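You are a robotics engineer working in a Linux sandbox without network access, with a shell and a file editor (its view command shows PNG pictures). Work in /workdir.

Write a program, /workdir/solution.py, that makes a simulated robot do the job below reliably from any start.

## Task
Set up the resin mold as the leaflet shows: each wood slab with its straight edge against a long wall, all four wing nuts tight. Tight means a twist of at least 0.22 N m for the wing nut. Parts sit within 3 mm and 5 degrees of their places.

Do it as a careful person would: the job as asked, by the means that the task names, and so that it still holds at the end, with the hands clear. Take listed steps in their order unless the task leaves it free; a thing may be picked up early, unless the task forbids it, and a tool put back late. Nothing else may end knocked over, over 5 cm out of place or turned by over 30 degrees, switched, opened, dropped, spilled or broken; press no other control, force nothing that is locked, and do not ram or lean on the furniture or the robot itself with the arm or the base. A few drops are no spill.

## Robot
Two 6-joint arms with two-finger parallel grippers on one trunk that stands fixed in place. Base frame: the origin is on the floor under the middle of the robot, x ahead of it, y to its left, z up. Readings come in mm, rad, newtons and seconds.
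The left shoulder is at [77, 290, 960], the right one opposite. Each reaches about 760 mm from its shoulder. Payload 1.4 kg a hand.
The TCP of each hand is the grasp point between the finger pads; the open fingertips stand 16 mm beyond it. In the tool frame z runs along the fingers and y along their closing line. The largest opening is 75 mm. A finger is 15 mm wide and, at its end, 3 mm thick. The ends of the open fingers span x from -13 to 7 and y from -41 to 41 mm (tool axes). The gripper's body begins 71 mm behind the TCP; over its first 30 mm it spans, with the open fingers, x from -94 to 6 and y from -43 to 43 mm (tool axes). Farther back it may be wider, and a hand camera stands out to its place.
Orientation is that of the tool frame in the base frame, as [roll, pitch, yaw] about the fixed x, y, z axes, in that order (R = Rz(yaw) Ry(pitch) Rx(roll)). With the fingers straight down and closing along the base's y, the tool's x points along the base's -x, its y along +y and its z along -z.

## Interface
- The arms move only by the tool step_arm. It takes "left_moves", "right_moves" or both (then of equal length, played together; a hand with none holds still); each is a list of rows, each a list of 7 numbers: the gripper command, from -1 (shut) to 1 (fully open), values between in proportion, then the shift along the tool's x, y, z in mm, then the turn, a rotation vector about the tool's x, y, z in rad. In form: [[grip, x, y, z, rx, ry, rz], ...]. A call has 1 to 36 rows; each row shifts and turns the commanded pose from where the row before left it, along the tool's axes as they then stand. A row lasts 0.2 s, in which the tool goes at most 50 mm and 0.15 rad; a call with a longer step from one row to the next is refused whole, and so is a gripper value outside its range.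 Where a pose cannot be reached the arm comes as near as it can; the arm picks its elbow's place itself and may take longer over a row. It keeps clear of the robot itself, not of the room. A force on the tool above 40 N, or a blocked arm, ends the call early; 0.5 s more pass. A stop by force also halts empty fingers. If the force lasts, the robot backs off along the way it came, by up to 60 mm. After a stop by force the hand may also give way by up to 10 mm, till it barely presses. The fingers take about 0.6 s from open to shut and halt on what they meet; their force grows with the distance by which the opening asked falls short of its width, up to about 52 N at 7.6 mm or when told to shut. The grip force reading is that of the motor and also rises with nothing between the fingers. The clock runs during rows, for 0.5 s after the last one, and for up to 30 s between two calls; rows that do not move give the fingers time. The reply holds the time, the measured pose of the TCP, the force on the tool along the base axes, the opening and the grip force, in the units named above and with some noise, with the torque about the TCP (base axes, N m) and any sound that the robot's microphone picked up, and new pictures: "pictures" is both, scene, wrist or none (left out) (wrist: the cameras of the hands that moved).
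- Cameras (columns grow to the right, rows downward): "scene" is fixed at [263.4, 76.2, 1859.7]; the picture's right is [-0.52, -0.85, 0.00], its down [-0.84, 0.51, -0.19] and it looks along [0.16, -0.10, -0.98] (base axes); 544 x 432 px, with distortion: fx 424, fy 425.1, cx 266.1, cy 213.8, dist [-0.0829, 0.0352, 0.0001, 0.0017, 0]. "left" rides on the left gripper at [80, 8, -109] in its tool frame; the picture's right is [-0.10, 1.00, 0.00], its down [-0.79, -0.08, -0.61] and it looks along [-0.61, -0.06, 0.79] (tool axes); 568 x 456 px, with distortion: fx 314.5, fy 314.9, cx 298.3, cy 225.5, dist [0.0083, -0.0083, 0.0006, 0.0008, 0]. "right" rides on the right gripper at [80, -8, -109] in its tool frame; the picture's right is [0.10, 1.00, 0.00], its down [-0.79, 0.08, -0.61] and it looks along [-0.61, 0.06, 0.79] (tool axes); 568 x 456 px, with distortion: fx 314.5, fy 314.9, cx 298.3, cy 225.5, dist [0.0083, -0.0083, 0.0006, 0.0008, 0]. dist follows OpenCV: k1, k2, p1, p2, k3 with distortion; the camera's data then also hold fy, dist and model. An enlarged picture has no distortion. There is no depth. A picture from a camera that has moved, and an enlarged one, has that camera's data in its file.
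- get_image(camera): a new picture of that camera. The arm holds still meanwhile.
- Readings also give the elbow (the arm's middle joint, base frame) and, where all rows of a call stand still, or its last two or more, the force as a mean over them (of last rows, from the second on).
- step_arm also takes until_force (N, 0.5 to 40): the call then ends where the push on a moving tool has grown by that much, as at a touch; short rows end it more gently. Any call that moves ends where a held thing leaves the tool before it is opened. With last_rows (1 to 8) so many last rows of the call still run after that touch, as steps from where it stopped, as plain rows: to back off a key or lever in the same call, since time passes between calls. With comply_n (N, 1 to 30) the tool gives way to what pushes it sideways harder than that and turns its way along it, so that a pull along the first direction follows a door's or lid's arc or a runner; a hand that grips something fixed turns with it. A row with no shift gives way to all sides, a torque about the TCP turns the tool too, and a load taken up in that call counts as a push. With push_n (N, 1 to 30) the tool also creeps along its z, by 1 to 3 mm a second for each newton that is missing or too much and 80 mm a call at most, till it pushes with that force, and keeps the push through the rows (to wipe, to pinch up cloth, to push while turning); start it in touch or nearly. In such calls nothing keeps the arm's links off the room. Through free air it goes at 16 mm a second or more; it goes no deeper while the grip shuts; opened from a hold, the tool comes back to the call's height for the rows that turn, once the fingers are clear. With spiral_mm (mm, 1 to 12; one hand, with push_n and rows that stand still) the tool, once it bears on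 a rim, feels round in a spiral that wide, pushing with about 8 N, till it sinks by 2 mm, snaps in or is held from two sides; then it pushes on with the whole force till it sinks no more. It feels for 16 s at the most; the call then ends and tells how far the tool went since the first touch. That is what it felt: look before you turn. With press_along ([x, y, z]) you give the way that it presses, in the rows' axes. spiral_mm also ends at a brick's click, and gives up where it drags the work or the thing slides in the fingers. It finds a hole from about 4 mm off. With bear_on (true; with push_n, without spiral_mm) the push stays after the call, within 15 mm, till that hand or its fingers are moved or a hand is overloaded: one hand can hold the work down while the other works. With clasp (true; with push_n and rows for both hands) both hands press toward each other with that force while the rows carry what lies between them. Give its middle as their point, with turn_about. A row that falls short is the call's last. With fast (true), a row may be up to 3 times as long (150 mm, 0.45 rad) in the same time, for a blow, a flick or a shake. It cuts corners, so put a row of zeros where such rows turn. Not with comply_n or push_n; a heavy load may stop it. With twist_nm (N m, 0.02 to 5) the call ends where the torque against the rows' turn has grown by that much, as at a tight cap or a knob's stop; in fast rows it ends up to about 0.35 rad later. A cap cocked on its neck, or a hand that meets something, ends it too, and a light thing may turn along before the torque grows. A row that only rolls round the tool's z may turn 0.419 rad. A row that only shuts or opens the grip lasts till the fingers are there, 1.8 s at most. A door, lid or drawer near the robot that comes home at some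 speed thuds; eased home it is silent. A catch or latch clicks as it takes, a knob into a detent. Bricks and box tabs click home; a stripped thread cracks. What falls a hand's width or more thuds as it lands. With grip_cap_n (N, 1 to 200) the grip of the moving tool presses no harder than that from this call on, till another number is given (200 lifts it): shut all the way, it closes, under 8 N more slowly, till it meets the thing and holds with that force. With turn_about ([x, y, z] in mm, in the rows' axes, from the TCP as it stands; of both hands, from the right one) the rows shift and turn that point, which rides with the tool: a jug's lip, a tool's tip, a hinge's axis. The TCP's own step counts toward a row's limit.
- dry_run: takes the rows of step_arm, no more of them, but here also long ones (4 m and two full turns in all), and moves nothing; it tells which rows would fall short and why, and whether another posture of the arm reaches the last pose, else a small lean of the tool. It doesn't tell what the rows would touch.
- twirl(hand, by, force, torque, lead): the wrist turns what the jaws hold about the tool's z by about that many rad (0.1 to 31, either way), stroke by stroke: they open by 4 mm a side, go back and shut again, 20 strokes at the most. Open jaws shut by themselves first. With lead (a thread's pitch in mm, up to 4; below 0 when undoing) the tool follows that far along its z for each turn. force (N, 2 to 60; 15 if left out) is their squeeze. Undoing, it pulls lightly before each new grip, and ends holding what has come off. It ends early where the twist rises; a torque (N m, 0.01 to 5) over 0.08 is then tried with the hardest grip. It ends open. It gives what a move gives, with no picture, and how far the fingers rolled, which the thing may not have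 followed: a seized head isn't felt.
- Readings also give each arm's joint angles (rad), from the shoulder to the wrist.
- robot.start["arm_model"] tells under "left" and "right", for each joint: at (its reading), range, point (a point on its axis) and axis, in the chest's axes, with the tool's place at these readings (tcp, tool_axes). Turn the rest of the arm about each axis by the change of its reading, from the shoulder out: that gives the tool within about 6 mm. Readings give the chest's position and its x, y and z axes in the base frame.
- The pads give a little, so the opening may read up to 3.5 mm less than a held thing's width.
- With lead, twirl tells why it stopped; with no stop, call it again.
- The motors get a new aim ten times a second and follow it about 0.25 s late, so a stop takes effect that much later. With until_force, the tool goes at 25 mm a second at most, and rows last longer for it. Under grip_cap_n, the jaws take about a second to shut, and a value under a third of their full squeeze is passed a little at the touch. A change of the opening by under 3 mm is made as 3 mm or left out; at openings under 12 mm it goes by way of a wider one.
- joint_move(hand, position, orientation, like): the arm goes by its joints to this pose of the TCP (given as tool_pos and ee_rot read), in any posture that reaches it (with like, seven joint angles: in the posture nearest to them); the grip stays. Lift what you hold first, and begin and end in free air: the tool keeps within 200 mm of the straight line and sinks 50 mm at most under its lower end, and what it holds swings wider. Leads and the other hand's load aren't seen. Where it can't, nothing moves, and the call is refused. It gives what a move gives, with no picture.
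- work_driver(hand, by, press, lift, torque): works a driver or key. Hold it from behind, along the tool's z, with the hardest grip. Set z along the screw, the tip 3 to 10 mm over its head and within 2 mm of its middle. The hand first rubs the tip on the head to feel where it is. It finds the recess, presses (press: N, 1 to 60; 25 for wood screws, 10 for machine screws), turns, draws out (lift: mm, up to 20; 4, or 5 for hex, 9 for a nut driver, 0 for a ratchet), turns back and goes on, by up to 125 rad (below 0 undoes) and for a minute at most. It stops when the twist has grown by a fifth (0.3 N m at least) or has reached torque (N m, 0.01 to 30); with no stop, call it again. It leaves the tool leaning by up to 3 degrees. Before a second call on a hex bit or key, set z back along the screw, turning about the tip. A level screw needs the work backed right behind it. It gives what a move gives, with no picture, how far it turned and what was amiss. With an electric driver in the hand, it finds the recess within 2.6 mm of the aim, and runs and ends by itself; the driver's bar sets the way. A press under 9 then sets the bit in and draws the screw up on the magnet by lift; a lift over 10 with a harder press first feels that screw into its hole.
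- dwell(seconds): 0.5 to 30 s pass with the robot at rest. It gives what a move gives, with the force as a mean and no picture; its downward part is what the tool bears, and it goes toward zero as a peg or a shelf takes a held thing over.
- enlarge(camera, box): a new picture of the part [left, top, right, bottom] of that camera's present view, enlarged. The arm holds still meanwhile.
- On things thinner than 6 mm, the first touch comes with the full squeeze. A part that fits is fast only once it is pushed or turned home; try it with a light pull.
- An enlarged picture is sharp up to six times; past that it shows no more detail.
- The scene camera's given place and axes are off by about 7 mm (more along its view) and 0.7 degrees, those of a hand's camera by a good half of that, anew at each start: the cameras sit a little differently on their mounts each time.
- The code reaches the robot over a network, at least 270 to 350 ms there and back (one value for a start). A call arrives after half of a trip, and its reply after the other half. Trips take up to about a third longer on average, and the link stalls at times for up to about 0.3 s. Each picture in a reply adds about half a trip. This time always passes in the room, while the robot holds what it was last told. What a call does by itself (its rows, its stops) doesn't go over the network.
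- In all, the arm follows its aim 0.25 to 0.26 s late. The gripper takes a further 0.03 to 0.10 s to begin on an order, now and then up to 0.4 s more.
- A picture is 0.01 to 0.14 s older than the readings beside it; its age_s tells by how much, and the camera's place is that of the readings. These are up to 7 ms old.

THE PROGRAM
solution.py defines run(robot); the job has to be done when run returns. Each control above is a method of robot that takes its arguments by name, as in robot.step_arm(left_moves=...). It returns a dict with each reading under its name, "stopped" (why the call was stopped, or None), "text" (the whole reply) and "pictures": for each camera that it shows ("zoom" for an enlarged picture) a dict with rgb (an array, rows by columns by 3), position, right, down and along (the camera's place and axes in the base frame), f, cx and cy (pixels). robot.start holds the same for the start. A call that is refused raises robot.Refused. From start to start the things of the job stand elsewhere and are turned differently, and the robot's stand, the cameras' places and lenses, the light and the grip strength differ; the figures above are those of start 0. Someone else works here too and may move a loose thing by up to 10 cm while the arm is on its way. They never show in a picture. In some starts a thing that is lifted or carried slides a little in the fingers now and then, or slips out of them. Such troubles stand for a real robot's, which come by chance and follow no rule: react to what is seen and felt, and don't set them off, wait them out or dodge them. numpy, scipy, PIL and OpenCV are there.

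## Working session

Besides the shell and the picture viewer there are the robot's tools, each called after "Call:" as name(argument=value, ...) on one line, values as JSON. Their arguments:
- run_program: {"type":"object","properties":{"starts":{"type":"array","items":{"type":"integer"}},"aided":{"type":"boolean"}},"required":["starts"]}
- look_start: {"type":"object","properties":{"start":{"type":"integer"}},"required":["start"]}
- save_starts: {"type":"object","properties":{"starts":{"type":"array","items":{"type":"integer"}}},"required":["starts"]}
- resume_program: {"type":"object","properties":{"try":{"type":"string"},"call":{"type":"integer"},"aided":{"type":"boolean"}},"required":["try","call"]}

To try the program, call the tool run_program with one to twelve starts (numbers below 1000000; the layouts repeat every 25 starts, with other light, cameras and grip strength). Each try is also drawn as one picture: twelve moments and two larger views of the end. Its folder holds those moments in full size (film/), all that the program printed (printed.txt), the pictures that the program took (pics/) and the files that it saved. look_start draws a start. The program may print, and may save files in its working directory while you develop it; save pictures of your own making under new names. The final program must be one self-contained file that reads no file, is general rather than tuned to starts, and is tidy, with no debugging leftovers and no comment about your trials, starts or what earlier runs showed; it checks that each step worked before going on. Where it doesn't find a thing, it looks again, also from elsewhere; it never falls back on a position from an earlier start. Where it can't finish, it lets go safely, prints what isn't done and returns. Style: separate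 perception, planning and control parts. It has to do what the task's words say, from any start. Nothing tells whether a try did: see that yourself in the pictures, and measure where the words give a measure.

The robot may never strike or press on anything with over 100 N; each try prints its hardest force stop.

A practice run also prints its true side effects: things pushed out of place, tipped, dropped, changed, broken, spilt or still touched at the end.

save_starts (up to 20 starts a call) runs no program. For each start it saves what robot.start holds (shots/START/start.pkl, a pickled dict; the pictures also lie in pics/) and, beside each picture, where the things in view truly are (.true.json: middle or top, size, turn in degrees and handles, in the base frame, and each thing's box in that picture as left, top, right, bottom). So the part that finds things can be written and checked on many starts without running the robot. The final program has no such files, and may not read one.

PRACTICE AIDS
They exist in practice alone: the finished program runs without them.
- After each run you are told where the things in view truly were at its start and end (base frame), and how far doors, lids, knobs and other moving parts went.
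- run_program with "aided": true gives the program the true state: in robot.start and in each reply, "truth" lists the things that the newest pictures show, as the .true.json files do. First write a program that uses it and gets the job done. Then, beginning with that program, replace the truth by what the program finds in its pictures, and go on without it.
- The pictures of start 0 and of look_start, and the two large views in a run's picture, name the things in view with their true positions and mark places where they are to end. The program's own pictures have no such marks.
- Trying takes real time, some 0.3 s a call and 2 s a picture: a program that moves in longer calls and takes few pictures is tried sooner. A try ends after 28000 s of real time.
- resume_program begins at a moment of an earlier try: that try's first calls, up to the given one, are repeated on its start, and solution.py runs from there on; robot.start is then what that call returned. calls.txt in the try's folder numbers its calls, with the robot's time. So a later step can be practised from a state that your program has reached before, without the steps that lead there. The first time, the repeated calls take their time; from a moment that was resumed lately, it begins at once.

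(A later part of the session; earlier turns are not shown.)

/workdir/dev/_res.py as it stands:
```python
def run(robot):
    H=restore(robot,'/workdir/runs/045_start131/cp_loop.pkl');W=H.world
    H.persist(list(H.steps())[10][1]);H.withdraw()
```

```bash
cd /workdir && cat src/h_handling.py
```

```text
# ======================================================================================
# Control: looking, taking, carrying and fitting
# ======================================================================================
IN_HAND = spread([1.5, 0.5, 1.5], [0.7, 2.0, 0.7])
CREEP = spread([0.8, 0.1, 0.8], [0.15, 1.0, 0.15])
SLIP = spread([10, 0.5, 6], [1, 8, 1])
PUSHED = on_plane(30, 8)
QUICK = dict(pace=46, turn_pace=0.143)
ROLLING = dict(fast=True, pace=15, turn_pace=0.3)
THREAD_PITCH = 1.25
TIGHT = 0.6  # N m as read: well over the twist that is asked for, with the wrist's friction on top
ROUND_WINGS = 54.0  # the opening at which the fingers pass the wings


class Handler:
    """The skills that the job is made of."""

    def __init__(self, robot):
        self.world = World()
        self.rig = Rig(robot, self.world)
        self.arms, self.base = self.rig.arms, self.world.base

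    # ---- looking ----
    def look(self, arm, doubts=None, wide=False, close_up=None):
        """Updates the map from the hand's camera; looks once more if little agrees, as the arm may have swung."""
        world, doubts = self.world, dict(doubts or {})
        if arm.load is not None:
            world.belief.loosen(arm.load, CREEP)
            doubts[arm.load] = SLIP
        before = world.belief.save()
        for again in (False, True):
            if again:
                world.belief.restore(before)
                self.rig.call("dwell", seconds=0.5)
            sight = self.rig.hand_sight(arm, close_up)
            if not arm.fingers_seen and arm.load is None and arm.opening > 40:
                arm.calibrate_camera(sight)
                before = world.belief.save()
            world.update(sight, doubts, wide)
            log_look(self, arm, sight)
            seen, share = world.agreement()
            if share > 0.6 or seen < 30:
                break
        if share > 0.5 and arm.load is None:
            missing = world.drop_missing()
            if missing: log('  MISSING', [b.shape.name for b in missing])
            world.discover(sight, {body.shape for body in missing})
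        return sight

    def survey(self):
        """Parks the arms and searches the scene camera's pictures for what is lost."""
        world, rig = self.world, self.rig
        for arm in self.arms:
            self.park(arm)
        if world.outline is None:
            world.find_outline(rig.scene_sight())
        area = np.array([(x, y, world.level + 10) for x in range(230, 800, 20) for y in range(-560, 740, 20)])
        sight = rig.scene_sight(area[world.on_table(area) > 25])
        if world.known():
            world.update(sight, {self.base: PUSHED})
            world.drop_missing()
        world.discover(sight)
        world.refine(sight)
        log('survey', 'lost', [b.shape.name for b in world.lost()])
        return sight

    def search(self, shape):
        """Looks for a lost part: with the scene camera, then all over the table with those of the hands."""
        count = len(self.world.lost(shape))
        for body in self.world.lost(shape):
            body.fallen = True
        self.survey()
        for arm in self.arms:
            for tool in lookouts(arm.hand):
                if len(self.world.lost(shape)) < count:
                    return
                arm.order = FULL_OPENING
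                self.go_over(arm, tool, 0)
                self.world.discover(self.look(arm), [shape], least=0.62)

    def calibrate(self):
        """Looks at the parts from several postures of each arm, which tells how its readings are off."""
        centre = self.base.pose[:3, 3]
        for arm in self.arms:
            for count, (back, aside, height, lean, roll) in enumerate(
                    [(170, 40, 220, 12, 0), (170, 270, 220, 10, 0), (130, 170, 140, 5, 75), (150, 120, 140, 5, -75),
                     (120, 20, 130, 22, 20)]):
                point = centre + [-back, SIDE[arm.name] * aside, height]
                tool = drawn_in(arm.hand, hanging(arm.hand, point, rad(lean), rad(roll)))
                arm.travel([arm.hand.joints_for(tool)], look=True, **QUICK)
                sight = self.look(arm, wide=count < 2)
                if count < 2:
                    self.world.discover(sight)
            self.park(arm)

    # ---- moving ----
    def park(self, arm):
        if not arm.parked:
            tool = parking_pose(arm.hand, self.rig.scene_camera.pose[:3, 3])
            arm.travel(route(arm.hand, Relief(self.world), arm.points(), tool), **QUICK)
            arm.parked = True

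    def go_over(self, arm, tool, least):
        """Brings the hand, clear of everything, to at least so many mm over a pose."""
        for other in self.arms:
            if other is not arm:
                self.park(other)
        relief, points = Relief(self.world), arm.points()
        above = hover(arm.hand, relief, points, tool, least)
        if above is None:
            raise Mishap("there is no room over the place")
        arm.travel(route(arm.hand, relief, points, above), look=True, **({} if arm.load else QUICK))

    def rise(self, arm, least=30):
        """Lifts the hand till it is clear of everything."""
        start = arm.pose
        aboves = [hover(arm.hand, Relief(self.world), arm.points(), start, least),
                  *(drawn_in(arm.hand, raised(start, height)) for height in (90, 60, 30)), raised(start, 30)]
        above = next(above for above in aboves if above is not None)
        arm.move(raised(start, 0.6 * (above - start)[2, 3]), above, pace=20, look=True)

    def lower(self, arm, tool, height):
        """Brings the fingertips down from so high over a pose, between things."""
        over = raised(tool, height)
        arm.move(over, pace=20)
        arm.settle(over, 1.5, 3.0, 2)
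        log('  over', deg6(arm.miss(over)))
        if norm(arm.miss(over)[:2]) > 7:
            raise Mishap("the fingers did not get over their place")
        arm.move(tool, pace=10, learn=0)
        if arm.miss(tool)[2] < -2.5:
            arm.move(raised(tool, max(-4, arm.miss(tool)[2] / 2)), pace=10, learn=0)
        log('  lower', deg6(arm.miss(tool)))
        if arm.miss(tool)[2] < -5:
            raise Mishap("the fingers did not get down")

    # ---- taking and letting go ----
    def sight_part(self, arm, body, tool, opening):
        """Looks at a part from over a pose of the tool, and returns that pose as the part is then seen."""
        world, shape, expected, arm.order = self.world, body.shape, body.pose, opening
        self.go_over(arm, tool, 40)
        watched, nut = self.base if body.parent is self.base else body, shape.kind is NUT
        world.belief.loosen(watched, on_plane(2, 2))
        sight = self.look(arm, {watched: PUSHED}, close_up=body.pose[:3, 3] if nut else None)
        least = (0.75 + 0.1 * (shape.kind in SLAB_PLACES)) if body.fallen else 0.68 if nut else 0.5
        if watched is body and body.parent is not None and not world.confirms(body, least):
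            world.find_again(sight, body)
        moved = difference(body.pose, expected)
        if body.parent is None or body.shape is not shape or norm(moved[:3]) > 15 or norm(moved[3:]) > 0.3:
            raise Mishap(f"the {shape.name} is not where it was")
        tool = body.pose @ inv(expected) @ tool
        if norm((arm.hand.pose_at(arm.hand.joints_for(tool)) - tool)[:3, 3]) > 1.5:
            raise Mishap(f"the {shape.name} lies beyond the reach of this grasp")
        return tool

    def grip(self, arm, body, grasp, frame):
        """Shuts the fingers on a part that is at the frame."""
        arm.set_opening(0)
        log('  shut', arm.opening, grasp.width)
        rough = body.shape.kind is NUT and not (body.shape is NUT and grasp.exact)
        if arm.opening < 1.2 or (abs(arm.opening + 0.6 - grasp.width) > 3 and not rough):
            raise Mishap(f"the fingers did not close on the {body.shape.name}")
        local = inv(grasp.tool)
        local = nudged(local, difference(inv(arm.pose) @ frame, local) * [1, 0, 1, 0, 1, 0])
        self.world.attach(body, arm.hand, local, IN_HAND)
        arm.load, body.shape = body, grasp.shape

    def take(self, arm, body, grasp):
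        tool = self.sight_part(arm, body, body.pose @ grasp.tool, grasp.opening)
        try:
            self.lower(arm, tool, body.shape.top)
            self.grip(arm, body, grasp, body.pose)
        except Mishap:
            self.world.lose(body, fallen=True)
            raise
        self.rise(arm)
        self.check_load(arm)
        log('  held', deg6(difference(body.state, inv(grasp.tool))))

    def check_load(self, arm, doubts=None):
        if arm.opening < 1.2:
            raise Mishap(f"the {arm.load.shape.name} slipped from the fingers")
        self.look(arm, doubts)

    def let_go(self, arm, opening):
        arm.relax()
        arm.set_opening(opening)
        arm.load = None

    def set_down(self, arm, place):
        body = arm.load
        self.go_over(arm, arm.carrying(place), 20)
        self.check_load(arm)
        arm.move(arm.carrying(raised(place, 5)), pace=15)
        for force in (2, 4):
            arm.press([arm.carrying(place)], (0, 0, -force), pace=4)
            if (body.pose - place)[2, 3] < 2.5:
                break
        log('  down', deg6(difference(body.pose, place)))
        frame = body.pose
        self.let_go(arm, 52 if body.shape.kind is NUT else arm.opening + 16)
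        self.world.lay(body, frame, 2, 1.5)
        self.rise(arm)
        sight = self.look(arm, {body: on_plane(6, 4)})
        if body.shape.kind is NUT and body.parent is not None and not self.world.confirms(body, 0.75):
            self.world.find_again(sight, body)

    def tip_up(self, arm, place):
        """Lets go of a lying nut in a pose from which it drops onto its underside."""
        nut = arm.load
        self.world.attach(nut, arm.hand, inv(arm.pose) @ nut.upright_pose, 2 * IN_HAND)
        place, nut.shape = place @ nut.shape.upright, NUT
        self.set_down(arm, place)

    def back_off(self, arm, opening):
        self.let_go(arm, opening)
        arm.move(slid(arm.pose, z=-60), pace=20)

    def hand_over(self, giver, place):
        """Passes a lying part to the other hand, which sets it on the table a quarter turn more upright."""
        body, taker = giver.load, next(arm for arm in self.arms if arm is not giver)
        self.go_over(giver, giver.carrying(place), 0)
        self.check_load(giver)
        grasp = plan_handover(giver, taker)
        if grasp is None:
            raise Mishap(f"the other hand cannot take the {body.shape.name}")
        tool, taker.order = body.upright_pose @ grasp.tool, grasp.opening
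        taker.travel(route(taker.hand, Relief(self.world), taker.points(), slid(tool, z=-70)))
        try:
            taker.move(slid(tool, z=-35), pace=20)
            taker.move(tool, pace=10, learn=0)
            log('  meet', deg6(taker.miss(tool)), grasp.tool[0, 3])
            self.grip(taker, body, grasp, body.upright_pose)
        except Mishap:
            self.back_off(taker, grasp.opening)
            self.park(taker)
            raise
        self.world.belief.loosen(body, 2 * IN_HAND)
        self.back_off(giver, giver.opening + 10)
        self.park(giver)
        self.put_away(taker)
        if body.shape.righted is None:
            self.world.lose(body)  # which way round it stands has to be seen anew

    def rake(self, body):
        """Pulls a part that is out of reach nearer."""
        plan = plan_rake(self.world, self.arms, body)
        if plan is None:
            self.world.lose(body, fallen=True)
            raise Mishap(f"the {body.shape.name} is out of reach")
        arm, start, end = plan
        way = (end - start)[:3, 3]
        start = self.sight_part(arm, body, start, 50)
        self.lower(arm, start, body.shape.top)
        arm.press([shifted(start, way * share) for share in np.linspace(0.1, 1, 10)], way / norm(way), pace=12)
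        moved = (arm.pose - start)[:3, 3] * [1, 1, 0]
        arm.move(shifted(arm.pose, -way / norm(way) * (6 + body.shape.height)), pace=15, learn=0)
        self.world.lay(body, shifted(body.pose, moved * max(0, 1 - 10 / norm(moved))), 12, 10)
        self.rise(arm, 60)
        self.look(arm, {body: PUSHED})
        log('  raked', moved, body.support)

    def put_away(self, arm):
        """Sets what the hand holds down on the nearest free piece of table."""
        relief, fingers = Relief(self.world), hand_points(round(min(FULL_OPENING, arm.opening + 16)))
        proud = np.clip(1.5 - apply(inv(arm.load.state), fingers)[:, 2].min(), 0, 8)  # the fingertips may stand out
        places = [raised(place, proud) for place in free_places(self.world, relief, arm.load.shape)]

        def cost(place):
            way = difference(place, arm.load.pose) * np.repeat([0.01, 1], 3)
            return strain(arm.hand, arm.carrying(place)) + norm(way)

        place = cheapest((cost(place), place) for place in places
                         if relief.clearance(apply(arm.carrying(place), fingers), 4) > 1)
        if place is None:
            raise Mishap(f"there is no place to put the {arm.load.shape.name} down")
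        self.set_down(arm, place)

    def free_hands(self):
        """After a mishap: puts down what is still held, and lifts the hands clear."""
        for arm in self.arms:
            if arm.load is not None:
                arm.set_opening(0)
            if arm.load is not None and arm.opening < 1.2:
                log('  ALERT dropped', arm.load.shape.name, arm.load.pose[:3, 3])
                self.world.lose(arm.load, fallen=True)
                arm.load = None
            if arm.load is not None:
                arm.relax()
                self.rise(arm, 15)
                self.put_away(arm)
            elif not arm.parked:
                self.let_go(arm, min(FULL_OPENING, arm.opening + 8))
                self.rise(arm, 0)

    # ---- fitting ----
    def offset(self, body, local):
        """How a part lies against a place on the base, in the place's axes."""
        return difference(inv(self.base.pose @ local) @ body.pose, np.eye(4))

    def line_up(self, arm, local, height):
        """Brings what the hand holds to just over a place on the base, by sight."""
        self.go_over(arm, arm.carrying(self.base.pose @ local), height + 12)
        self.world.belief.loosen(self.base, on_plane(1, 0.5))
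        self.check_load(arm, {self.base: PUSHED})
        if not self.world.confirms(self.base, 0.5):
            raise Mishap("the base is not where it was")
        for _ in range(4):
            arm.move(arm.carrying(self.base.pose @ raised(local, height)), pace=10, learn=0.5, look=True)
            self.check_load(arm)
            off = self.offset(arm.load, raised(local, height))
            log('  line', deg6(off))
            if norm(off[:2]) < 1.4 and abs(off[2]) < 3 and norm(off[3:]) < 0.012:
                break

    def work_in(self, arm, local, entry, force=2.5):
        """Bears lightly on the rim and circles ever wider till the part sinks in.

        The aim makes up for any drift, and leads a part that goes between others toward its end that has dipped in.
        """
        place, bias = self.base.pose @ raised(local, entry), np.zeros(6)
        angles = np.linspace(0, 4 * np.pi, 13)
        circling = np.c_[np.cos(angles), np.sin(angles), np.zeros((13, 3)), rad(0.3) * np.sin(1.5 * angles)]
        circling *= np.minimum(1, 3 * np.sin(angles / 4))[:, None]
        for radius in (1.5, 2, 2.5, 3, 3.5, 4, 5):
            twists = bias + radius * circling - [0, 0, 3, 0, 0, 0]
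            arm.press([arm.carrying(nudged(place, twist)) for twist in twists], (0, 0, -force))
            off = difference(arm.load.pose, place)
            log('  work', deg6(self.offset(arm.load, raised(local, entry))))
            if off[2] < (-3.5 if arm.load.shape is NUT else -5):
                return True
            bias -= off * [1, 1, 0, 0, 0, 0.5]
            if not arm.load.shape.holes:
                bias[:2] -= np.clip(200 * arm.load.pose[2, 0], -2.5, 2.5) * arm.load.pose[:2, 0]
        return False

    def push_home(self, arm, local):
        body, place = arm.load, self.base.pose @ local
        for force in (2, 5, 8):
            heights = [*np.arange(self.offset(body, local)[2] - 3, 0, -4), 0, 0, 0]
            wiggling = [place @ flat(0, 0, z, 0.006 * (-1) ** i) for i, z in enumerate(heights)]
            arm.press([arm.carrying(frame) for frame in wiggling], (0, 0, -force))
            log('  home', deg6(self.offset(body, local)))
            if self.offset(body, local)[2] < 2.5:
                return True
        return False

    def insert(self, arm, local, entry):
        """Brings what the hand holds into its place, which it enters from so many mm above."""
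        for _ in range(2):
            self.line_up(arm, local, entry + 4)
            if self.work_in(arm, local, entry) and (arm.load.shape is NUT or self.push_home(arm, local)):
                return
            arm.relax()
            self.rise(arm, 10)
        raise Mishap(f"the {arm.load.shape.name} did not go in")

    def leave_mounted(self, arm, local, opening):
        body = arm.load
        self.let_go(arm, opening)
        play = on_plane(2, 1) if body.shape in SLAB_PLACES else on_plane(0.5, 0.3)
        for other in self.world.mounted():
            self.world.belief.loosen(other, on_plane(0.25, 0.1))
        self.world.attach(body, self.base, local, play)
        self.world.belief.loosen(self.base, on_plane(1.5, 0.5))
        self.rise(arm)
        self.look(arm, {self.base: on_plane(6, 3)} | ({body: 3 * play} if body.shape in SLAB_PLACES else {}))
        log('  mounted', body.shape.name, deg6(self.offset(body, local)), body.seen, body.support)
        if body.seen > 40 and body.support < 0.35:
            self.world.lose(body, fallen=True)
            raise Mishap(f"the {body.shape.name} is not in its place")

    def nudge(self, slab, x):
        """Pushes a slab against its wall with the shut fingers."""
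        plan = plan_nudge(self.world, self.arms, slab, x)
        if plan is None:
            raise Mishap(f"there is no room beside the {slab.shape.name}")
        arm, start, end = plan
        way = (end - start)[:3, 3]
        start = self.sight_part(arm, slab, start, 0)
        self.lower(arm, start, WALL_HEIGHT)
        arm.press([shifted(start, way * share) for share in (0.2, 0.4, 0.6, 0.8, 0.9, 1, 1)], 2.5 * way / norm(way))
        log('  nudge', deg6(arm.miss(shifted(start, way))))
        arm.press([shifted(start, way - 9 * way / norm(way))], pace=8)
        self.world.attach(slab, self.base, slid(SLAB_PLACES[slab.shape], 0, 1, 0), on_plane(2.5, 1.2))
        self.world.belief.loosen(self.base, on_plane(1.5, 0.5))
        self.rise(arm, 50)
        self.look(arm, {slab: on_plane(6, 2)})
        log('  nudged', deg6(self.offset(slab, SLAB_PLACES[slab.shape])), slab.seen, slab.support)

    def tow(self, goal, slack=6.0):
        """Slides the base over the table to within slack mm of the goal, holding a part that is mounted on it."""
        world, base = self.world, self.base
        plan = plan_tow(world, self.arms, goal)
        if plan is None:
            raise Mishap("the base is out of reach")
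        arm, handle, grasp = plan
        self.lower(arm, self.sight_part(arm, handle, handle.pose @ grasp.tool, grasp.opening), handle.shape.top)
        arm.set_opening(0)
        grip, effort = inv(base.pose) @ arm.pose, 3.0 + len(world.mounted()) / 2
        try:
            for _ in range(14):
                start, end = arm.pose, goal @ grip
                way = (end - start)[:3, 3] * [1, 1, 0]
                log('  tow', way[:2], effort, deg6(arm.miss(end))[2:])
                if norm(way) < slack:
                    break
                start, share = raised(start, (end - start)[2, 3]), min(1, 60 / norm(way))
                arm.press([blend(start, end, share * i / 8) for i in range(1, 9)], effort * way / norm(way), pace=15)
                lag = (blend(start, end, share) - arm.pose)[:3, 3] @ way / norm(way)
                effort = np.clip(effort + 0.12 * lag, 2, 25)
        finally:
            world.lay(base, arm.pose @ inv(grip), 5, 2)
        self.let_go(arm, grasp.width + 10)
        self.rise(arm)
        self.look(arm, {base: PUSHED}, wide=True)
        log('  towed', deg6(difference(base.pose, goal)))

    # ---- screwing ----
    def round_hub(self, nut, yaw):
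        """The tool's pose round the hub of a nut that is on its stud, at a yaw in the base's axes."""
        x, y, z = nut.state[:3, 3]
        return self.base.pose @ flat(x, y, max(z, BAR_TOP) + NUT.tip_height + FINGERTIP, yaw) @ pose(DOWN)

    def tool_yaw(self, arm, middle):
        return middle + wrap(yaw_of(inv(self.base.pose) @ arm.pose @ pose(DOWN)) - middle)

    def along_wings(self, nut, middle):
        """The yaw at which a stroke round the middle one starts, with the fingers along the wings."""
        return middle + 0.3 + wrap(yaw_of(nut.state) - middle - 0.3, np.pi)

    def stroke(self, arm, nut, middle):
        """Grips the hub and turns it to a quarter turn past the middle yaw; tells whether the nut came tight."""
        first, last, bearing = self.tool_yaw(arm, middle), middle - np.pi / 2, (0, 0, -1.5)
        speed = ROLLING if nut.state[2, 3] > BAR_TOP + 1.2 else dict(pace=15, turn_pace=0.14)
        yaws = np.linspace(first, last, 2 + int(abs(first - last) / 0.27))
        arm.press([self.round_hub(nut, yaw) for yaw in yaws[1:]], bearing, opening=0, twist_nm=0.3, **speed)
        if not 10 < arm.opening < 24:
            raise Mishap("the fingers are not on the nut's hub")
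        yaw = self.tool_yaw(arm, middle)
        while yaw > last + 0.1 and arm.twist < TIGHT:
            yaw = max(last, yaw - 0.18)
            arm.press([self.round_hub(nut, yaw)], bearing, turn_pace=0.1)
            log('    twist', np.degrees(yaw - self.tool_yaw(arm, middle)), arm.twist * 100)
        turn = self.tool_yaw(arm, middle) - first
        nut.state = nut.state @ flat(0, 0, THREAD_PITCH * turn / (2 * np.pi), turn)
        log('  stroke', nut.state[2, 3] - BAR_TOP, np.degrees(turn), arm.opening, deg6(arm.miss(self.round_hub(nut, yaw)))[:3], arm.twist * 100)
        return arm.twist >= TIGHT

    def screw(self, arm, nut, middle):
        """Runs the nut between the fingers down its stud in half turns, till it is tight."""
        for count in range(30):
            if self.stroke(arm, nut, middle):
                return
            look, yaws = count % 4 == 0, np.linspace(self.tool_yaw(arm, middle), self.along_wings(nut, middle), 10)
            arm.travel([arm.hand.joints_for(self.round_hub(nut, yaw)) for yaw in yaws[1:]], opening=ROUND_WINGS,
                       look=look, fast=True, pace=20, turn_pace=0.41)
            if look:
                self.watch_nut(arm, nut)
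            start = self.round_hub(nut, self.along_wings(nut, middle))
            arm.settle(start, 2.0, 1.5, 2, turn=0.1)
            if norm(arm.miss(start)[:3]) > 6:
                raise Mishap("the fingers did not get back round the nut")
        raise Mishap("the nut does not come tight")

    def watch_nut(self, arm, nut):
        """Sees how the wings of a nut on its stud stand, and how far down it is."""
        world = self.world
        world.belief.loosen(self.base, on_plane(0.5, 0.2))
        sight = self.look(arm, {self.base: on_plane(8, 3)}, close_up=nut.pose[:3, 3])
        world.align_wings(sight, nut)
        world.belief.loosen(nut, spread([0, 0, 0.7], [0, 0, 5]))
        world.refine(sight, (4, 2.5))
        log('  nut seen', nut.state[2, 3] - BAR_TOP, nut.seen, nut.support)
```

```bash
cd /workdir && cat dev/res.sh dev/cp.py dev/flip.py dev/mk.py dev/dbg.py dev/full.py; ls dev
```

```text
#!/bin/bash
# res.sh RUN CHECKPOINT: builds a solution that goes on from a checkpoint
cd /workdir; cat > dev/_res.py <<EOF
def run(robot):
    try: restore(robot,'/workdir/runs/$1/cp_$2.pkl').work()
    except SystemExit: pass
EOF
python dev/mk.py dbg.py _res.py; grep "checkpoint $2" runs/$1/log.txt
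# offline: load a checkpoint
exec(open('/workdir/dev/core.py').read())
import os;os.chdir('/tmp')
exec(open('/workdir/dev/dbg.py').read())
os.chdir('/workdir')
def load(run,cp): return Unpick(open('/workdir/runs/%s/cp_%s.pkl'%(run,cp),'rb')).load()[1]
def calls(run):
    f=open('/workdir/runs/%s/calls.pkl'%run,'rb');out=[]
    while True:
        try: out.append(pickle.load(f))
        except EOFError: return out
def decode(d): return {**d,'pictures':{c:{**p,'rgb':cv2.imdecode(p['rgb'],1)} for c,p in d.get('pictures',{}).items()}}
class Tape:
    Refused=KeyError
    def __init__(s,run,n,first=0): s.c=calls(run);s.i=n-first;s.start=decode(s.c[s.i][2])
    def __getattr__(s,name):
        def f(**k):
            s.i+=1;n,kk,d=s.c[s.i];assert n==name,(n,name);return decode(d)
        return f
def replay(run,cp,first=0):
    global LOGF
    os.chdir('/tmp');p='/workdir/runs/%s/cp_%s.pkl'%(run,cp);n=Unpick(open(p,'rb')).load()[0]
    return restore(Tape(run,n,first),p)
def marks(W,sight,v,k=4,bodies=None):
    im=cv2.resize(v.rgb.astype(np.uint8),None,fx=k,fy=k,interpolation=cv2.INTER_CUBIC);lens=sight.camera.pose
    zoom=v.focal[0]/sight.views[0].focal[0]
    for b in bodies or W.known():
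        e=find_edges(v,lens,b,W.blockers(sight,b),np.ceil(2.5*zoom))
        if e is None: continue
        P,ac,fo,me,w=e;px=v.project(apply(inv(lens)@b.pose,P));er=(px*ac).sum(1,keepdims=True)-fo
        ok=((abs(er)<.6+.5*zoom)&(me>.04)).any(1)
        for p,o in zip(px,ok): cv2.circle(im,(int(round(p[0]*k+(k-1)/2)),int(round(p[1]*k+(k-1)/2))),2,(0,255,0) if o else (255,0,0),-1)
    return im
OVR={}
_up=Body.upright_pose.fget
def _up2(s):
    if s.shape in OVR: return max([s.pose@flat(0,0,0,t)@OVR[s.shape] for t in np.arange(0,6,s.shape.period)],key=lambda f: round(f[2,2],3))
    return _up(s)
Body.upright_pose=property(_up2)
def unroll(H,body,target,half):
    shape=body.shape;saved=shape.righted;ex={g:g.exact for g in grasps(shape)}
    for g in ex: g.exact=g.exact and abs(g.tool[0,3])>=27 and g.tool[0,3]*g.tool[0,2]<0.1
    shape.righted=target;OVR[shape]=inv(target.upright)
    for _ in range(4):
        giver=H.arms[int(body.pose[1,3]<0)]
        goals=[m@flat(0,0,0,np.pi*half) for m in meeting_poses(H.world,giver,shape)]
        plan=H.pick([body],goals,[swept_zone(H.base.pose,H.berth())],[giver])
        if plan is None: continue
        if plan.final: H.hand_over(plan.arm,plan.place);break
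        H.set_down(plan.arm,plan.place)
    shape.righted=saved;del OVR[shape]
    for g in ex: g.exact=ex[g]
def forget(H,body):
    kind=body.shape.kind;log('FORGET',body.shape.__class__.__name__,deg6(difference(body.state,np.eye(4))))
    H.world.lose(body,fallen=True);H.survey();log('NOW',body.shape.__class__.__name__,deg6(difference(body.state,np.eye(4))))
import sys,glob
src=''.join(open(f).read() for f in sorted(glob.glob('/workdir/src/[a-z]_*.py')))
for f in sys.argv[1:]: src+='\n'+open('/workdir/dev/'+f).read()
open('/workdir/solution.py','w').write(src.rstrip()+'\n');compile(src,'s','exec')
import pickle,time,traceback,io,os
np.set_printoptions(precision=1,suppress=True,linewidth=200)
LOGF=open('log.txt','w');REC=None
def log(*a):
    print('%3d'%(REC.n if REC else 0),*['%.1f'%x if isinstance(x,float) else x for x in a],file=LOGF,flush=True)
class Recorder:
    """keeps all replies so that the program can be replayed offline"""
    def __init__(s,robot,n=0):
        global REC
        REC=s;s.r=robot;s.start=robot.start;s.Refused=robot.Refused;s.f=open('calls.pkl','wb');s.n=n;s.keep('start',{},robot.start)
    def keep(s,name,k,reply):
        d=dict(reply);d['pictures']={c:{**p,'rgb':cv2.imencode('.png',p['rgb'])[1]} for c,p in reply.get('pictures',{}).items()}
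        pickle.dump((name,k,d),s.f);s.f.flush()
    def __getattr__(s,name):
        def f(**k):
            r=getattr(s.r,name)(**k);s.n+=1;s.keep(name,k,r)
            t=r.get('text','')
            for line in t.split('\n'):
                if any(w in line.lower() for w in ('sound','thud','click','short','slip','stopp')): log('   text:',line[:200])
            return r
        return f
def deg6(t): return np.asarray(t)*[1,1,1,57.3,57.3,57.3]
def log_look(H,arm,sight):
    W=H.world
    log('   look',arm.name[0],'%.0f %.2f'%W.agreement(),' '.join('%s %.0f %.2f'%(b.shape.name[:3],b.seen,b.support) for b in W.bodies if b.seen and b.support<.7))
    os.makedirs('ov',exist_ok=True);ims=[]
    for v in sight.views:
        im=cv2.resize(v.rgb.astype(np.uint8),None,fx=2,fy=2,interpolation=cv2.INTER_CUBIC)
        for b in W.known():
            T=inv(arm.camera.pose)@b.pose;P=apply(T,b.shape.edges(inv(T)[:3,3])[0]);P=P[P[:,2]>20]
            for p in v.project(P)[::2]: cv2.circle(im,(int(round(p[0]*2+.5)),int(round(p[1]*2+.5))),1,(255,0,0) if b is arm.load else (255,255,0),-1)
        ims.append(cv2.resize(im,(1136,912)))
    cv2.imwrite('ov/%03d.jpg'%REC.n,np.hstack(ims)[:,:,::-1],[1,80])
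class Pick(pickle.Pickler):
    def persistent_id(s,o):
        if isinstance(o,Recorder): return 'REC'
        if isinstance(o,type) and globals().get(o.__name__) is o: return o.__name__
        if isinstance(o,Shape):
            k=[k for k,v in globals().items() if v is o.kind][0]
            return k if o is o.kind else 'LYING[%s][%d]'%(k,LYING[o.kind].index(o))
class Unpick(pickle.Unpickler):
    def persistent_load(s,k): return eval(k,globals())
def checkpoint(H,name):
    Pick(open('cp_%s.pkl'%name,'wb')).dump((REC.n,H));log('checkpoint',name)
def restore(robot,path):
    R=Recorder(robot);n,H=Unpick(open(path,'rb')).load();R.n=n;H.rig.reply={**robot.start};upgrade(H,path);return H
def upgrade(H,path):
    if not hasattr(H.rig.scene_camera,'hue'):
        P=pickle.load(open(os.path.dirname(path)+'/calls.pkl','rb'))[2]['pictures']
        for name,c in [('scene',H.rig.scene_camera)]+[(a.name,a.camera) for a in H.arms]:
            c.__class__=Camera;c.hue=Camera(None,None,{**P[name],'rgb':cv2.imdecode(P[name]['rgb'],1)}).hue
class TapeThenLive:
    """recorded replies up to a call, then the live robot"""
    def __init__(s,robot,run,first,last):
        s.r=robot;s.Refused=robot.Refused;s.i=first;s.last=last;s.c={};f=open('/workdir/runs/%s/calls.pkl'%run,'rb')
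        for i in range(last+1):
            x=pickle.load(f)
            if i>=first: s.c[i]=x
        s.start=s.decode(s.c[first][2])
    def decode(s,d): return {**d,'pictures':{c:{**p,'rgb':cv2.imdecode(p['rgb'],1)} for c,p in d.get('pictures',{}).items()}}
    def __getattr__(s,name):
        def f(**k):
            s.i+=1
            if s.i>s.last: return getattr(s.r,name)(**k)
            assert s.c[s.i][0]==name;return s.decode(s.c[s.i][2])
        return f
def restore_to(robot,run,cp,call):
    p='/workdir/runs/%s/cp_%s.pkl'%(run,cp);n=Unpick(open(p,'rb')).load()[0]
    return restore(TapeThenLive(robot,run,n,call),p)
def run(robot):
    try: Job(Recorder(robot)).work()
    except SystemExit: pass
_res.py
ba.py
calib.pkl
calib2.pkl
chk_map.py
core.py
cp.py
data.py
dbg.py
dist.py
draw.py
e1.py
e2.py
e3.py
e4.py
ed.py
final.py
final_048.py
flip.py
full.py
kin0.py
lib0.py
maps.pkl
maps2.pkl
meas0.py
meas1.py
mk.py
mon.py
mont.py
nutbench.py
nutset.py
res.sh
sil.pkl
sim.py
sum.sh
t1.py
t10.py
t11.py
t12.py
t13.py
t14.py
t15.py
t16.py
t17.py
t18.py
t19.py
t2.py
t3.py
t4.py
t41.py
t42.py
t43.py
t44.py
t45.py
t46.py
t47.py
t48.py
t5.py
t6.py
t7.py
t8.py
t9.py
t9b.py
wingfit.py
works.py
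works2.py
x1.py
x10.py
x11.py
x12.py
x13.py
x2.py
x3.py
x4.py
x5.py
x6.py
x7.py
x8.py
x9.py
```

```bash
cd /workdir && wc -l src/*; sed -n 1,237p src/f_planning.py
```

```text
   179 src/a_geometry.py
   386 src/b_models.py
   141 src/c_belief.py
   393 src/d_vision.py
   316 src/e_world.py
   378 src/f_planning.py
   243 src/g_control.py
   475 src/h_handling.py
   217 src/i_job.py
  2728 total
# ======================================================================================
# Planning
# ======================================================================================
MOST_STRETCH, MOST_PITCH = 513.0, 1.5
OVERHANG = 13.0  # how far the base may stand out over the table's edge, with its feet still on the table


def hanging(hand, point, lean=0.0, roll=0.0):
    """The tool pointing down at a point; at no roll its camera is toward the arm's foot, and it leans that way."""
    azimuth = np.arctan2(*(np.asarray(point) - hand.foot[:3, 3])[1::-1])
    return pose(rot_z(azimuth) @ rot_y(-lean) @ rot_z(roll) @ DOWN, point)


def strain(hand, tool):
    """How near the arm's limits the pose is: 0 is easy, infinite is beyond them."""
    true_joints, stretch = hand.true_joints(tool)
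    joints = hand.readings(true_joints)
    room = min(*(joints - JOINT_LIMITS[0]), *(JOINT_LIMITS[1] - joints), MOST_PITCH - true_joints[3])
    if stretch > MOST_STRETCH or room < 0.05:
        return np.inf
    return max(0, (stretch - 470) / 30) ** 2 + max(0, (0.2 - room) / 0.12) ** 2


def drawn_in(hand, tool, radius=np.inf):
    """The pose, moved toward the arm's foot till it is within the radius and within reach."""
    way = (tool[:3, 3] - hand.foot[:3, 3]) * [1, 1, 0]
    for distance in np.arange(min(radius, norm(way)), 180, -4):
        nearer = shifted(tool, way * (distance / norm(way) - 1))
        if strain(hand, nearer) < np.inf:
            return nearer
    return None


def parking_pose(hand, eye):
    """A folded pose, out to the arm's own side, that hides least of the work area from the eye."""
    spots = np.array([(x, y, TABLE_HEIGHT) for x in range(300, 700, 40) for y in range(-500, 700, 40)], float)
    rays = (spots - eye) / norm(spots - eye, axis=1, keepdims=True)
    options = []
    for azimuth, height in itertools.product(rad(np.arange(15, 101, 17)), (930, 1010)):
        way = np.sign(hand.foot[1, 3]) * azimuth
        tool = hanging(hand, (*(hand.foot[:2, 3] + 200 * np.array([np.cos(way), np.sin(way)])), height))
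        joints = apply(hand.foot, arm_chain(hand.joints_for(tool))[0])
        links = along_line([*joints[1:5], tool[:3, 3]], 30)[0] - eye
        hidden_share = (norm(np.cross(links[:, None], rays), axis=2).min(axis=0) < 60).mean()
        options.append((hidden_share + 0.01 * abs(azimuth - 1) + strain(hand, tool), tool))
    return cheapest(options)


def lookouts(hand):
    """Poses from which the hand's camera sees, by turns, all of the table that the arm can reach."""
    for (radius, lean), azimuth in itertools.product(((390, 5), (240, -10)), rad([-40, -5, 30, 65])):
        way = np.sign(hand.foot[1, 3]) * azimuth
        point = (*(hand.foot[:2, 3] + radius * np.array([np.cos(way), np.sin(way)])), TABLE_HEIGHT + 190)
        yield hanging(hand, point, rad(lean))


def hover(hand, relief, points, tool, least):
    """The lowest pose over the given one in which the points, in the tool's axes, are well clear."""
    for height in np.arange(least, 200, 10):
        above = drawn_in(hand, raised(tool, height))
        if above is not None and relief.clearance(apply(above, points), 12) > 10:
            return above
    return None


def route(hand, relief, points, goal):
    """Joint readings that lead from where the hand is to the goal, with the points clear of everything."""
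    first, last = hand.joints, hand.joints_for(goal)
    ends = [hand.pose, goal]
    tight = [min(10, relief.clearance(apply(end, points), 12)) for end in ends]
    ways = [[]]
    for height, radius in itertools.product((80, 100, 120, 145, 180), (np.inf, 420, 320)):
        vias = [drawn_in(hand, raised(end, max(0, relief.level + height - end[2, 3])), radius) for end in ends]
        if all(via is not None for via in vias):
            vias = [hand.joints_for(via) for via in vias]
            ways += [vias[:1], vias[1:], vias]

    def shortfall(way):
        worst = 0.0
        for a, b in zip([first, *way], [*way, last]):
            for joints in np.linspace(a, b, 2 + int(np.abs((b - a) * [30, 20, 20, 15, 15, 8]).max())):
                tool = hand.pose_at(joints)
                wanted = min(25, *(gap - 2 + 0.15 * norm(tool[:3, 3] - end[:3, 3]) for gap, end in zip(tight, ends)))
                worst = max(worst, wanted - relief.clearance(apply(tool, points), 12))
        return worst

    ways.sort(key=lambda way: np.abs(np.diff([first, *way, last], axis=0)).sum() + 0.1 * len(way))
    free = next((way for way in ways if shortfall(way) == 0), None)
    return [*(min(ways, key=shortfall) if free is None else free), last]


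class Grasp:
    """A way to hold a part by its long sides, with the tool leaning about its closing line.

    Only an exact grasp will do for mounting a part, or for standing a lying one up. Short is by how much
    the fingertips stop before a nut's middle, room by how much the fingers open wider than the part.
    """

    def __init__(self, shape, offset, turn, lean, short=0.0, room=16.0):
        (low, high), lying = shape.sides(offset), shape is not shape.kind
        self.shape, self.width = shape, high - low
        self.opening = 52.0 if shape is NUT else self.width + room
        rotation = rot_z(turn) @ rot_y(-lean) @ DOWN
        tips = box((-7, 6), [0], [FINGERTIP]) @ rotation.T
        pinch = rotation[:, 2] * (14 if shape is NUT else 8) + rot_z(turn)[:, 0] * short
        height = shape.tip_height + short / 2
        self.tool = pose(rotation, (offset - pinch[0], (low + high) / 2 - pinch[1], height - tips[:, 2].min()))
        slope = (shape.sides(offset + 4)[1] - shape.sides(offset - 4)[1]) / 8 if shape.kind in SLAB_PLACES else 0
        self.cost = (offset / 30) ** 2 + (lean / rad(25)) ** 2 + (slope / 0.25) ** 2 + short + 16 - room
        self.exact = abs(offset) <= 40 and abs(lean) < rad(36)
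        if lying:
            self.exact &= abs(offset) >= 20 and offset * rotation[0, 2] < 0.1
            self.cost += abs(offset) < 30  # it leaves the other hand less room
        if shape.kind is NUT:
            askew, overlap = abs(wrap(turn, np.pi)), max(NutShape.WING[:, 0].max() * abs(np.cos(turn)), 6) - short
            self.cost += min(2.0, (askew / rad(20)) ** 2) + 5 * max(0, 2 - overlap)
            self.exact = askew < rad(1) and lean < rad(50) if lying else askew < rad(16) and lean == 0

    def strain(self, hand, frame):
        return strain(hand, frame @ self.tool)

    def misses_feet(self):
        openings = (round(self.width), round(self.opening))
        return all(clearance(self.shape.extras, apply(self.tool, hand_points(opening))) > 4 for opening in openings)

    def fits(self, relief, frame, opening):
        return relief.clearance(apply(frame @ self.tool, hand_points(round(opening))), 2) > 1


@functools.cache
def grasps(shape):
    """The ways to hold a shape, the best first."""
    if shape.kind is NUT:
        leans = [*((lean, 0) for lean in (-22, 0, 15, 30, 40, 47, 53)), (55, 4), (56, 8), (57, 12), (58, 16)]
        ways = [(0 if shape is NUT else 4, turn, rad(lean), short)
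                for turn in rad(np.arange(0, 360, 15)) for lean, short in leans]
    else:
        offsets = [offset for offset in range(-60, 61, 10) if abs(offset) < shape.length / 3]
        ends = [side * (shape.length / 2 - inset) for side in (-1, 1) for inset in (12, 35)]
        ways = [*itertools.product(offsets, (0, np.pi), rad([-22, -11, 0, 10, 20, 28, 35, 43])),
                *itertools.product(ends, (0, np.pi), rad([0, 20, 35])),
                *itertools.product(offsets[::2], (0, np.pi), rad([0, 20, 35]), [0], [5])]
    options = sorted((Grasp(shape, *way) for way in ways), key=lambda grasp: grasp.cost)
    return [grasp for grasp in options if shape.kind is not BAR or grasp.misses_feet()]


def holds(arms, relief, frame, candidates, opening=None):
    """The cost of each pair of an arm and a grasp that works on a part at this pose."""
    out = {}
    for grasp in candidates:
        costs = {(arm, grasp): grasp.cost / 2 + grasp.strain(arm.hand, frame) for arm in arms}
        if min(costs.values()) < np.inf and grasp.fits(relief, frame, opening(grasp) if opening else grasp.opening):
            out.update((hold, cost) for hold, cost in costs.items() if cost < np.inf)
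    return out


def free_places(world, relief, shape):
    """Places on the table, near the robot, where a part has room all round; its ends may overhang."""
    out, near, margin = [], world.outline[:, 0].min(), 30 if shape.kind is NUT else 10
    middle = at_height(rectangle(shape.length / 2, shape.width), 0)
    for x, y in itertools.product(np.arange(max(near + 28, 270), 580, 22), np.arange(-540, 700, 25)):
        for yaw in np.arange(0, shape.period - 0.1, np.pi / 8):
            place = flat(x, y, world.level, yaw)
            if (relief.clearance(apply(place, shape.underside), margin) > -1
                    and world.on_table(apply(place, middle)).min() > 14):
                out.append(place)
    return out


def best_few(costs, count):
    """The cheapest holds of each arm and each way round, with their costs."""
    groups = {}
    for arm, grasp in sorted(costs, key=costs.get):
        groups.setdefault((arm, grasp.tool[1, 1] > 0), []).append((arm, grasp))
    kept = [hold for group in groups.values() for hold in group[:count]]
    return {hold: costs[hold] for hold in sorted(kept, key=costs.get)}


class Transfer:
    """One carry of a part: by which arm, in which grasp and to which pose; final unless to a stop on the way."""

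    def __init__(self, cost, body, hold, place, final):
        self.cost, self.body, (self.arm, self.grasp), self.place, self.final = cost, body, hold, place, final


def release_opening(grasp):
    return grasp.opening if grasp.shape.kind is NUT else grasp.width + 6


def plan_stop(relief, body, places, firsts, seconds, best):
    """A carry in one of the first holds to a place from which one of the second goes on, if that beats the best."""
    def first_fit(costs, place):
        for (arm, grasp), cost in costs.items():
            cost += grasp.cost / 2 + grasp.strain(arm.hand, place)
            if cost < np.inf and grasp.fits(relief, place, grasp.opening):
                return cost, (arm, grasp)
        return np.inf, None

    for place in sorted(places, key=lambda place: norm(place[:2, 3] - body.pose[:2, 3])):
        toll = 2 + norm(place[:2, 3] - body.pose[:2, 3]) / 250
        if best and toll + min(firsts.values()) + min(seconds.values(), default=0) > best.cost:
            break
        onward = first_fit(seconds, place)[0] if seconds else 0
        cost, hold = first_fit(firsts, place) if onward < np.inf else (np.inf, None)
        if toll + cost + onward < (best.cost if best else np.inf):
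            best = Transfer(toll + cost + onward, body, hold, place, False)
    return best


def plan_transfer(world, arms, body, goals, zones=(), last_arms=None):
    """The next carry that brings a part toward one of the goals, or just out of the zones; None if there is none."""
    shape, others = body.shape, Relief(world, [body])
    starts = holds(arms, Relief(world), body.pose, grasps(shape))
    exact = [grasp for grasp in grasps(shape) if grasp.exact]
    ends, goal_of = {}, {}
    for goal in goals:
        for (arm, grasp), cost in holds(last_arms or arms, others, goal, exact, release_opening).items():
            cost += grasp.strain(arm.hand, raised(goal, 55)) / 2
            if cost < ends.get((arm, grasp), np.inf):
                ends[arm, grasp], goal_of[arm, grasp] = cost, goal
    plans = [Transfer(starts[hold] + ends[hold], body, hold, goal_of[hold], True) for hold in ends if hold in starts]
    best = min(plans, key=lambda plan: plan.cost, default=None)
    if not starts or (goals and not ends) or (best and best.cost < 4):
        return best
    places = free_places(world, Relief(world, [body], zones), shape)
    places = [place for place in places if apart(place, body.pose) > 20]
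    best = (plan_stop(others, body, places, best_few(starts, 8), best_few(ends, 8), best)
            or plan_stop(others, body, places, best_few(starts, 60), best_few(ends, 60), None))
    if best is None:
        # Two stops are needed: the first one only has to be well away from here.
        places = [place for place in places if apart(place, body.pose) > 120]
        best = plan_stop(others, body, places, best_few(starts, 60), {}, None)
        if best:
            best.cost += 20
    return best
```

```bash
cd /workdir && cp -r src src_048 && python dev/mk.py dbg.py full.py && cat dev/sum.sh
```

```text
#!/bin/bash
# sum.sh RUN...: the unusual lines of the logs
for r in "$@"; do echo "== $r"; grep -E "MISHAP|MISSING|text:|raked|survey|Trace|ALERT" /workdir/runs/$r/log.txt | grep -v -E "torque grew|text: stopped" | cut -c1-130
awk '/ work /{w++} / home /{h++} / line /{l++} / plan /{p++} / stroke /{s++} END{print "work",w,"home",h,"line",l,"plans",p,"strokes",s}' /workdir/runs/$r/log.txt; done
```

Call:
run_program(starts=[159], aided=false)

```text
start 159: the program ran to its end; ended at 1636 s after 534 calls; force stops 0; side effects: none; picture: runs/049_start159/film.png
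truly, at the start (base frame, mm): long mold wall middle [565.0, 259.0, 753.0], turned 2.0 degrees; short mold wall middle [387.0, 249.0, 753.0], turned 7.0 degrees; walnut slab middle [490.0, -152.0, 749.0], turned 5.0 degrees; clamp bar middle [461.0, 549.0, 749.0], turned -99.0 degrees; long mold wall middle [609.0, 315.0, 753.0], turned 3.0 degrees; short mold wall middle [373.0, 73.0, 753.0], turned -11.0 degrees; maple slab middle [612.0, -244.0, 749.0], turned 1.0 degrees; clamp bar middle [617.0, 412.0, 749.0], turned -121.0 degrees; wing nut middle [397.0, -333.0, 750.0], turned 25.0 degrees; wing nut middle [563.0, -307.0, 750.0], turned 160.0 degrees; wing nut middle [509.0, -408.0, 750.0], turned 56.0 degrees; wing nut middle [617.0, -415.0, 750.0], turned 107.0 degrees; mold base middle [570.0, 50.0, 772.0], turned -90.0 degrees
truly, at the end (base frame, mm): long mold wall middle [483.0, 53.0, 768.0], turned -92.0 degrees; short mold wall middle [560.0, -66.0, 768.0], turned -92.0 degrees; walnut slab middle [518.0, 50.0, 764.0], turned -92.0 degrees; clamp bar middle [567.0, 111.0, 782.0], turned -92.0 degrees; long mold wall middle [647.0, 47.0, 768.0], turned 88.0 degrees; short mold wall middle [569.0, 166.0, 768.0], turned -92.0 degrees; maple slab middle [612.0, 48.0, 764.0], turned 88.0 degrees; clamp bar middle [563.0, -10.0, 782.0], turned -92.0 degrees; wing nut middle [486.0, 114.0, 801.0], turned 61.0 degrees; wing nut middle [644.0, -12.0, 801.0], turned -138.0 degrees; wing nut middle [482.0, -6.0, 801.0], turned 38.0 degrees; wing nut middle [648.0, 108.0, 801.0], turned -120.0 degrees
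```

```bash
cd /workdir && cp dev/final_048.py solution.py; bash dev/sum.sh 049_start159; grep -n -E "STEP|checkpoint" runs/049_start159/log.txt | tail -14; grep -l "tip_up\|LYING\[NUT\]" dev/x*.py dev/t*.py dev/_res.py; ls runs | tr '\n' ' ' | fold -w 220
```

```text
== 049_start159
  7 survey lost []
232 MISHAP the right arm was stopped: stopped in row 8 (right hand): the held thing left the tool; the commanded pose is now the m
233   ALERT dropped wing nut [ 386.7 -136.2  766. ]
241 survey lost []
370 MISHAP the right arm was stopped: stopped in row 12 (right hand): the held thing left the tool; the commanded pose is now the 
371   ALERT dropped wing nut [ 438.1 -139.9  782. ]
379 survey lost []
work 15 home 11 line 29 plans 23 strokes 52
257:185 checkpoint 09
258:185 STEP 9 a clamp bar
275:198 checkpoint 10
276:198 STEP 10 a clamp bar
293:211 checkpoint 11
294:211 STEP 11 a wing nut
456:300 checkpoint 12
457:300 STEP 12 a wing nut
507:361 checkpoint 13
508:361 STEP 13 a wing nut
618:441 checkpoint 14
619:441 STEP 14 a wing nut
710:518 checkpoint 15
711:518 STEP 15 putting the mold back
003_start11 004_start0 005_start8 006_start19 006_start3 006_start8 007_start0 007_start10 007_start16 007_start18 007_start22 007_start9 008_start1 008_start18 008_start2 008_start3 008_start4 008_start5 008_start6 008_
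start7 009_start0 010_start1 011_start1 011_start6 012_start6 013_start6 014_start2 014_start6 015_start2 015_start6 016_start6 017_start10 017_start2 017_start3 017_start8 018_start2 019_start2 020_start3 020_start8 021
_start8 022_start1 022_start12 022_start14 022_start8 023_start26 023_start33 023_start37 023_start38 023_start39 023_start41 023_start44 023_start46 024_start0 024_start13 024_start3 024_start5 025_start13 026_start13 0
27_start13 028_start5 029_start0 030_start3 031_start37 031_start38 031_start41 031_start50 031_start52 031_start55 031_start65 031_start71 032_start38 033_start100 033_start101 033_start102 033_start103 033_start104 033
_start105 033_start106 033_start107 033_start108 033_start109 033_start110 033_start111 037_start111 038_start111 039_start108 040_start112 040_start113 040_start114 040_start115 040_start116 040_start117 040_start118 04
0_start119 040_start120 040_start121 040_start122 040_start123 041_start124 041_start125 041_start126 041_start127 041_start128 041_start129 041_start130 041_start131 041_start132 041_start133 041_start134 041_start135 0
42_start135 043_start131 044_start131 045_start131 046_start131 047_start136 047_start137 047_start138 047_start139 047_start140 047_start141 047_start142 047_start143 047_start144 047_start145 047_start146 047_start147 
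048_start148 048_start149 048_start150 048_start151 048_start152 048_start153 048_start154 048_start155 048_start156 048_start157 048_start158 048_start159 049_start159 
```

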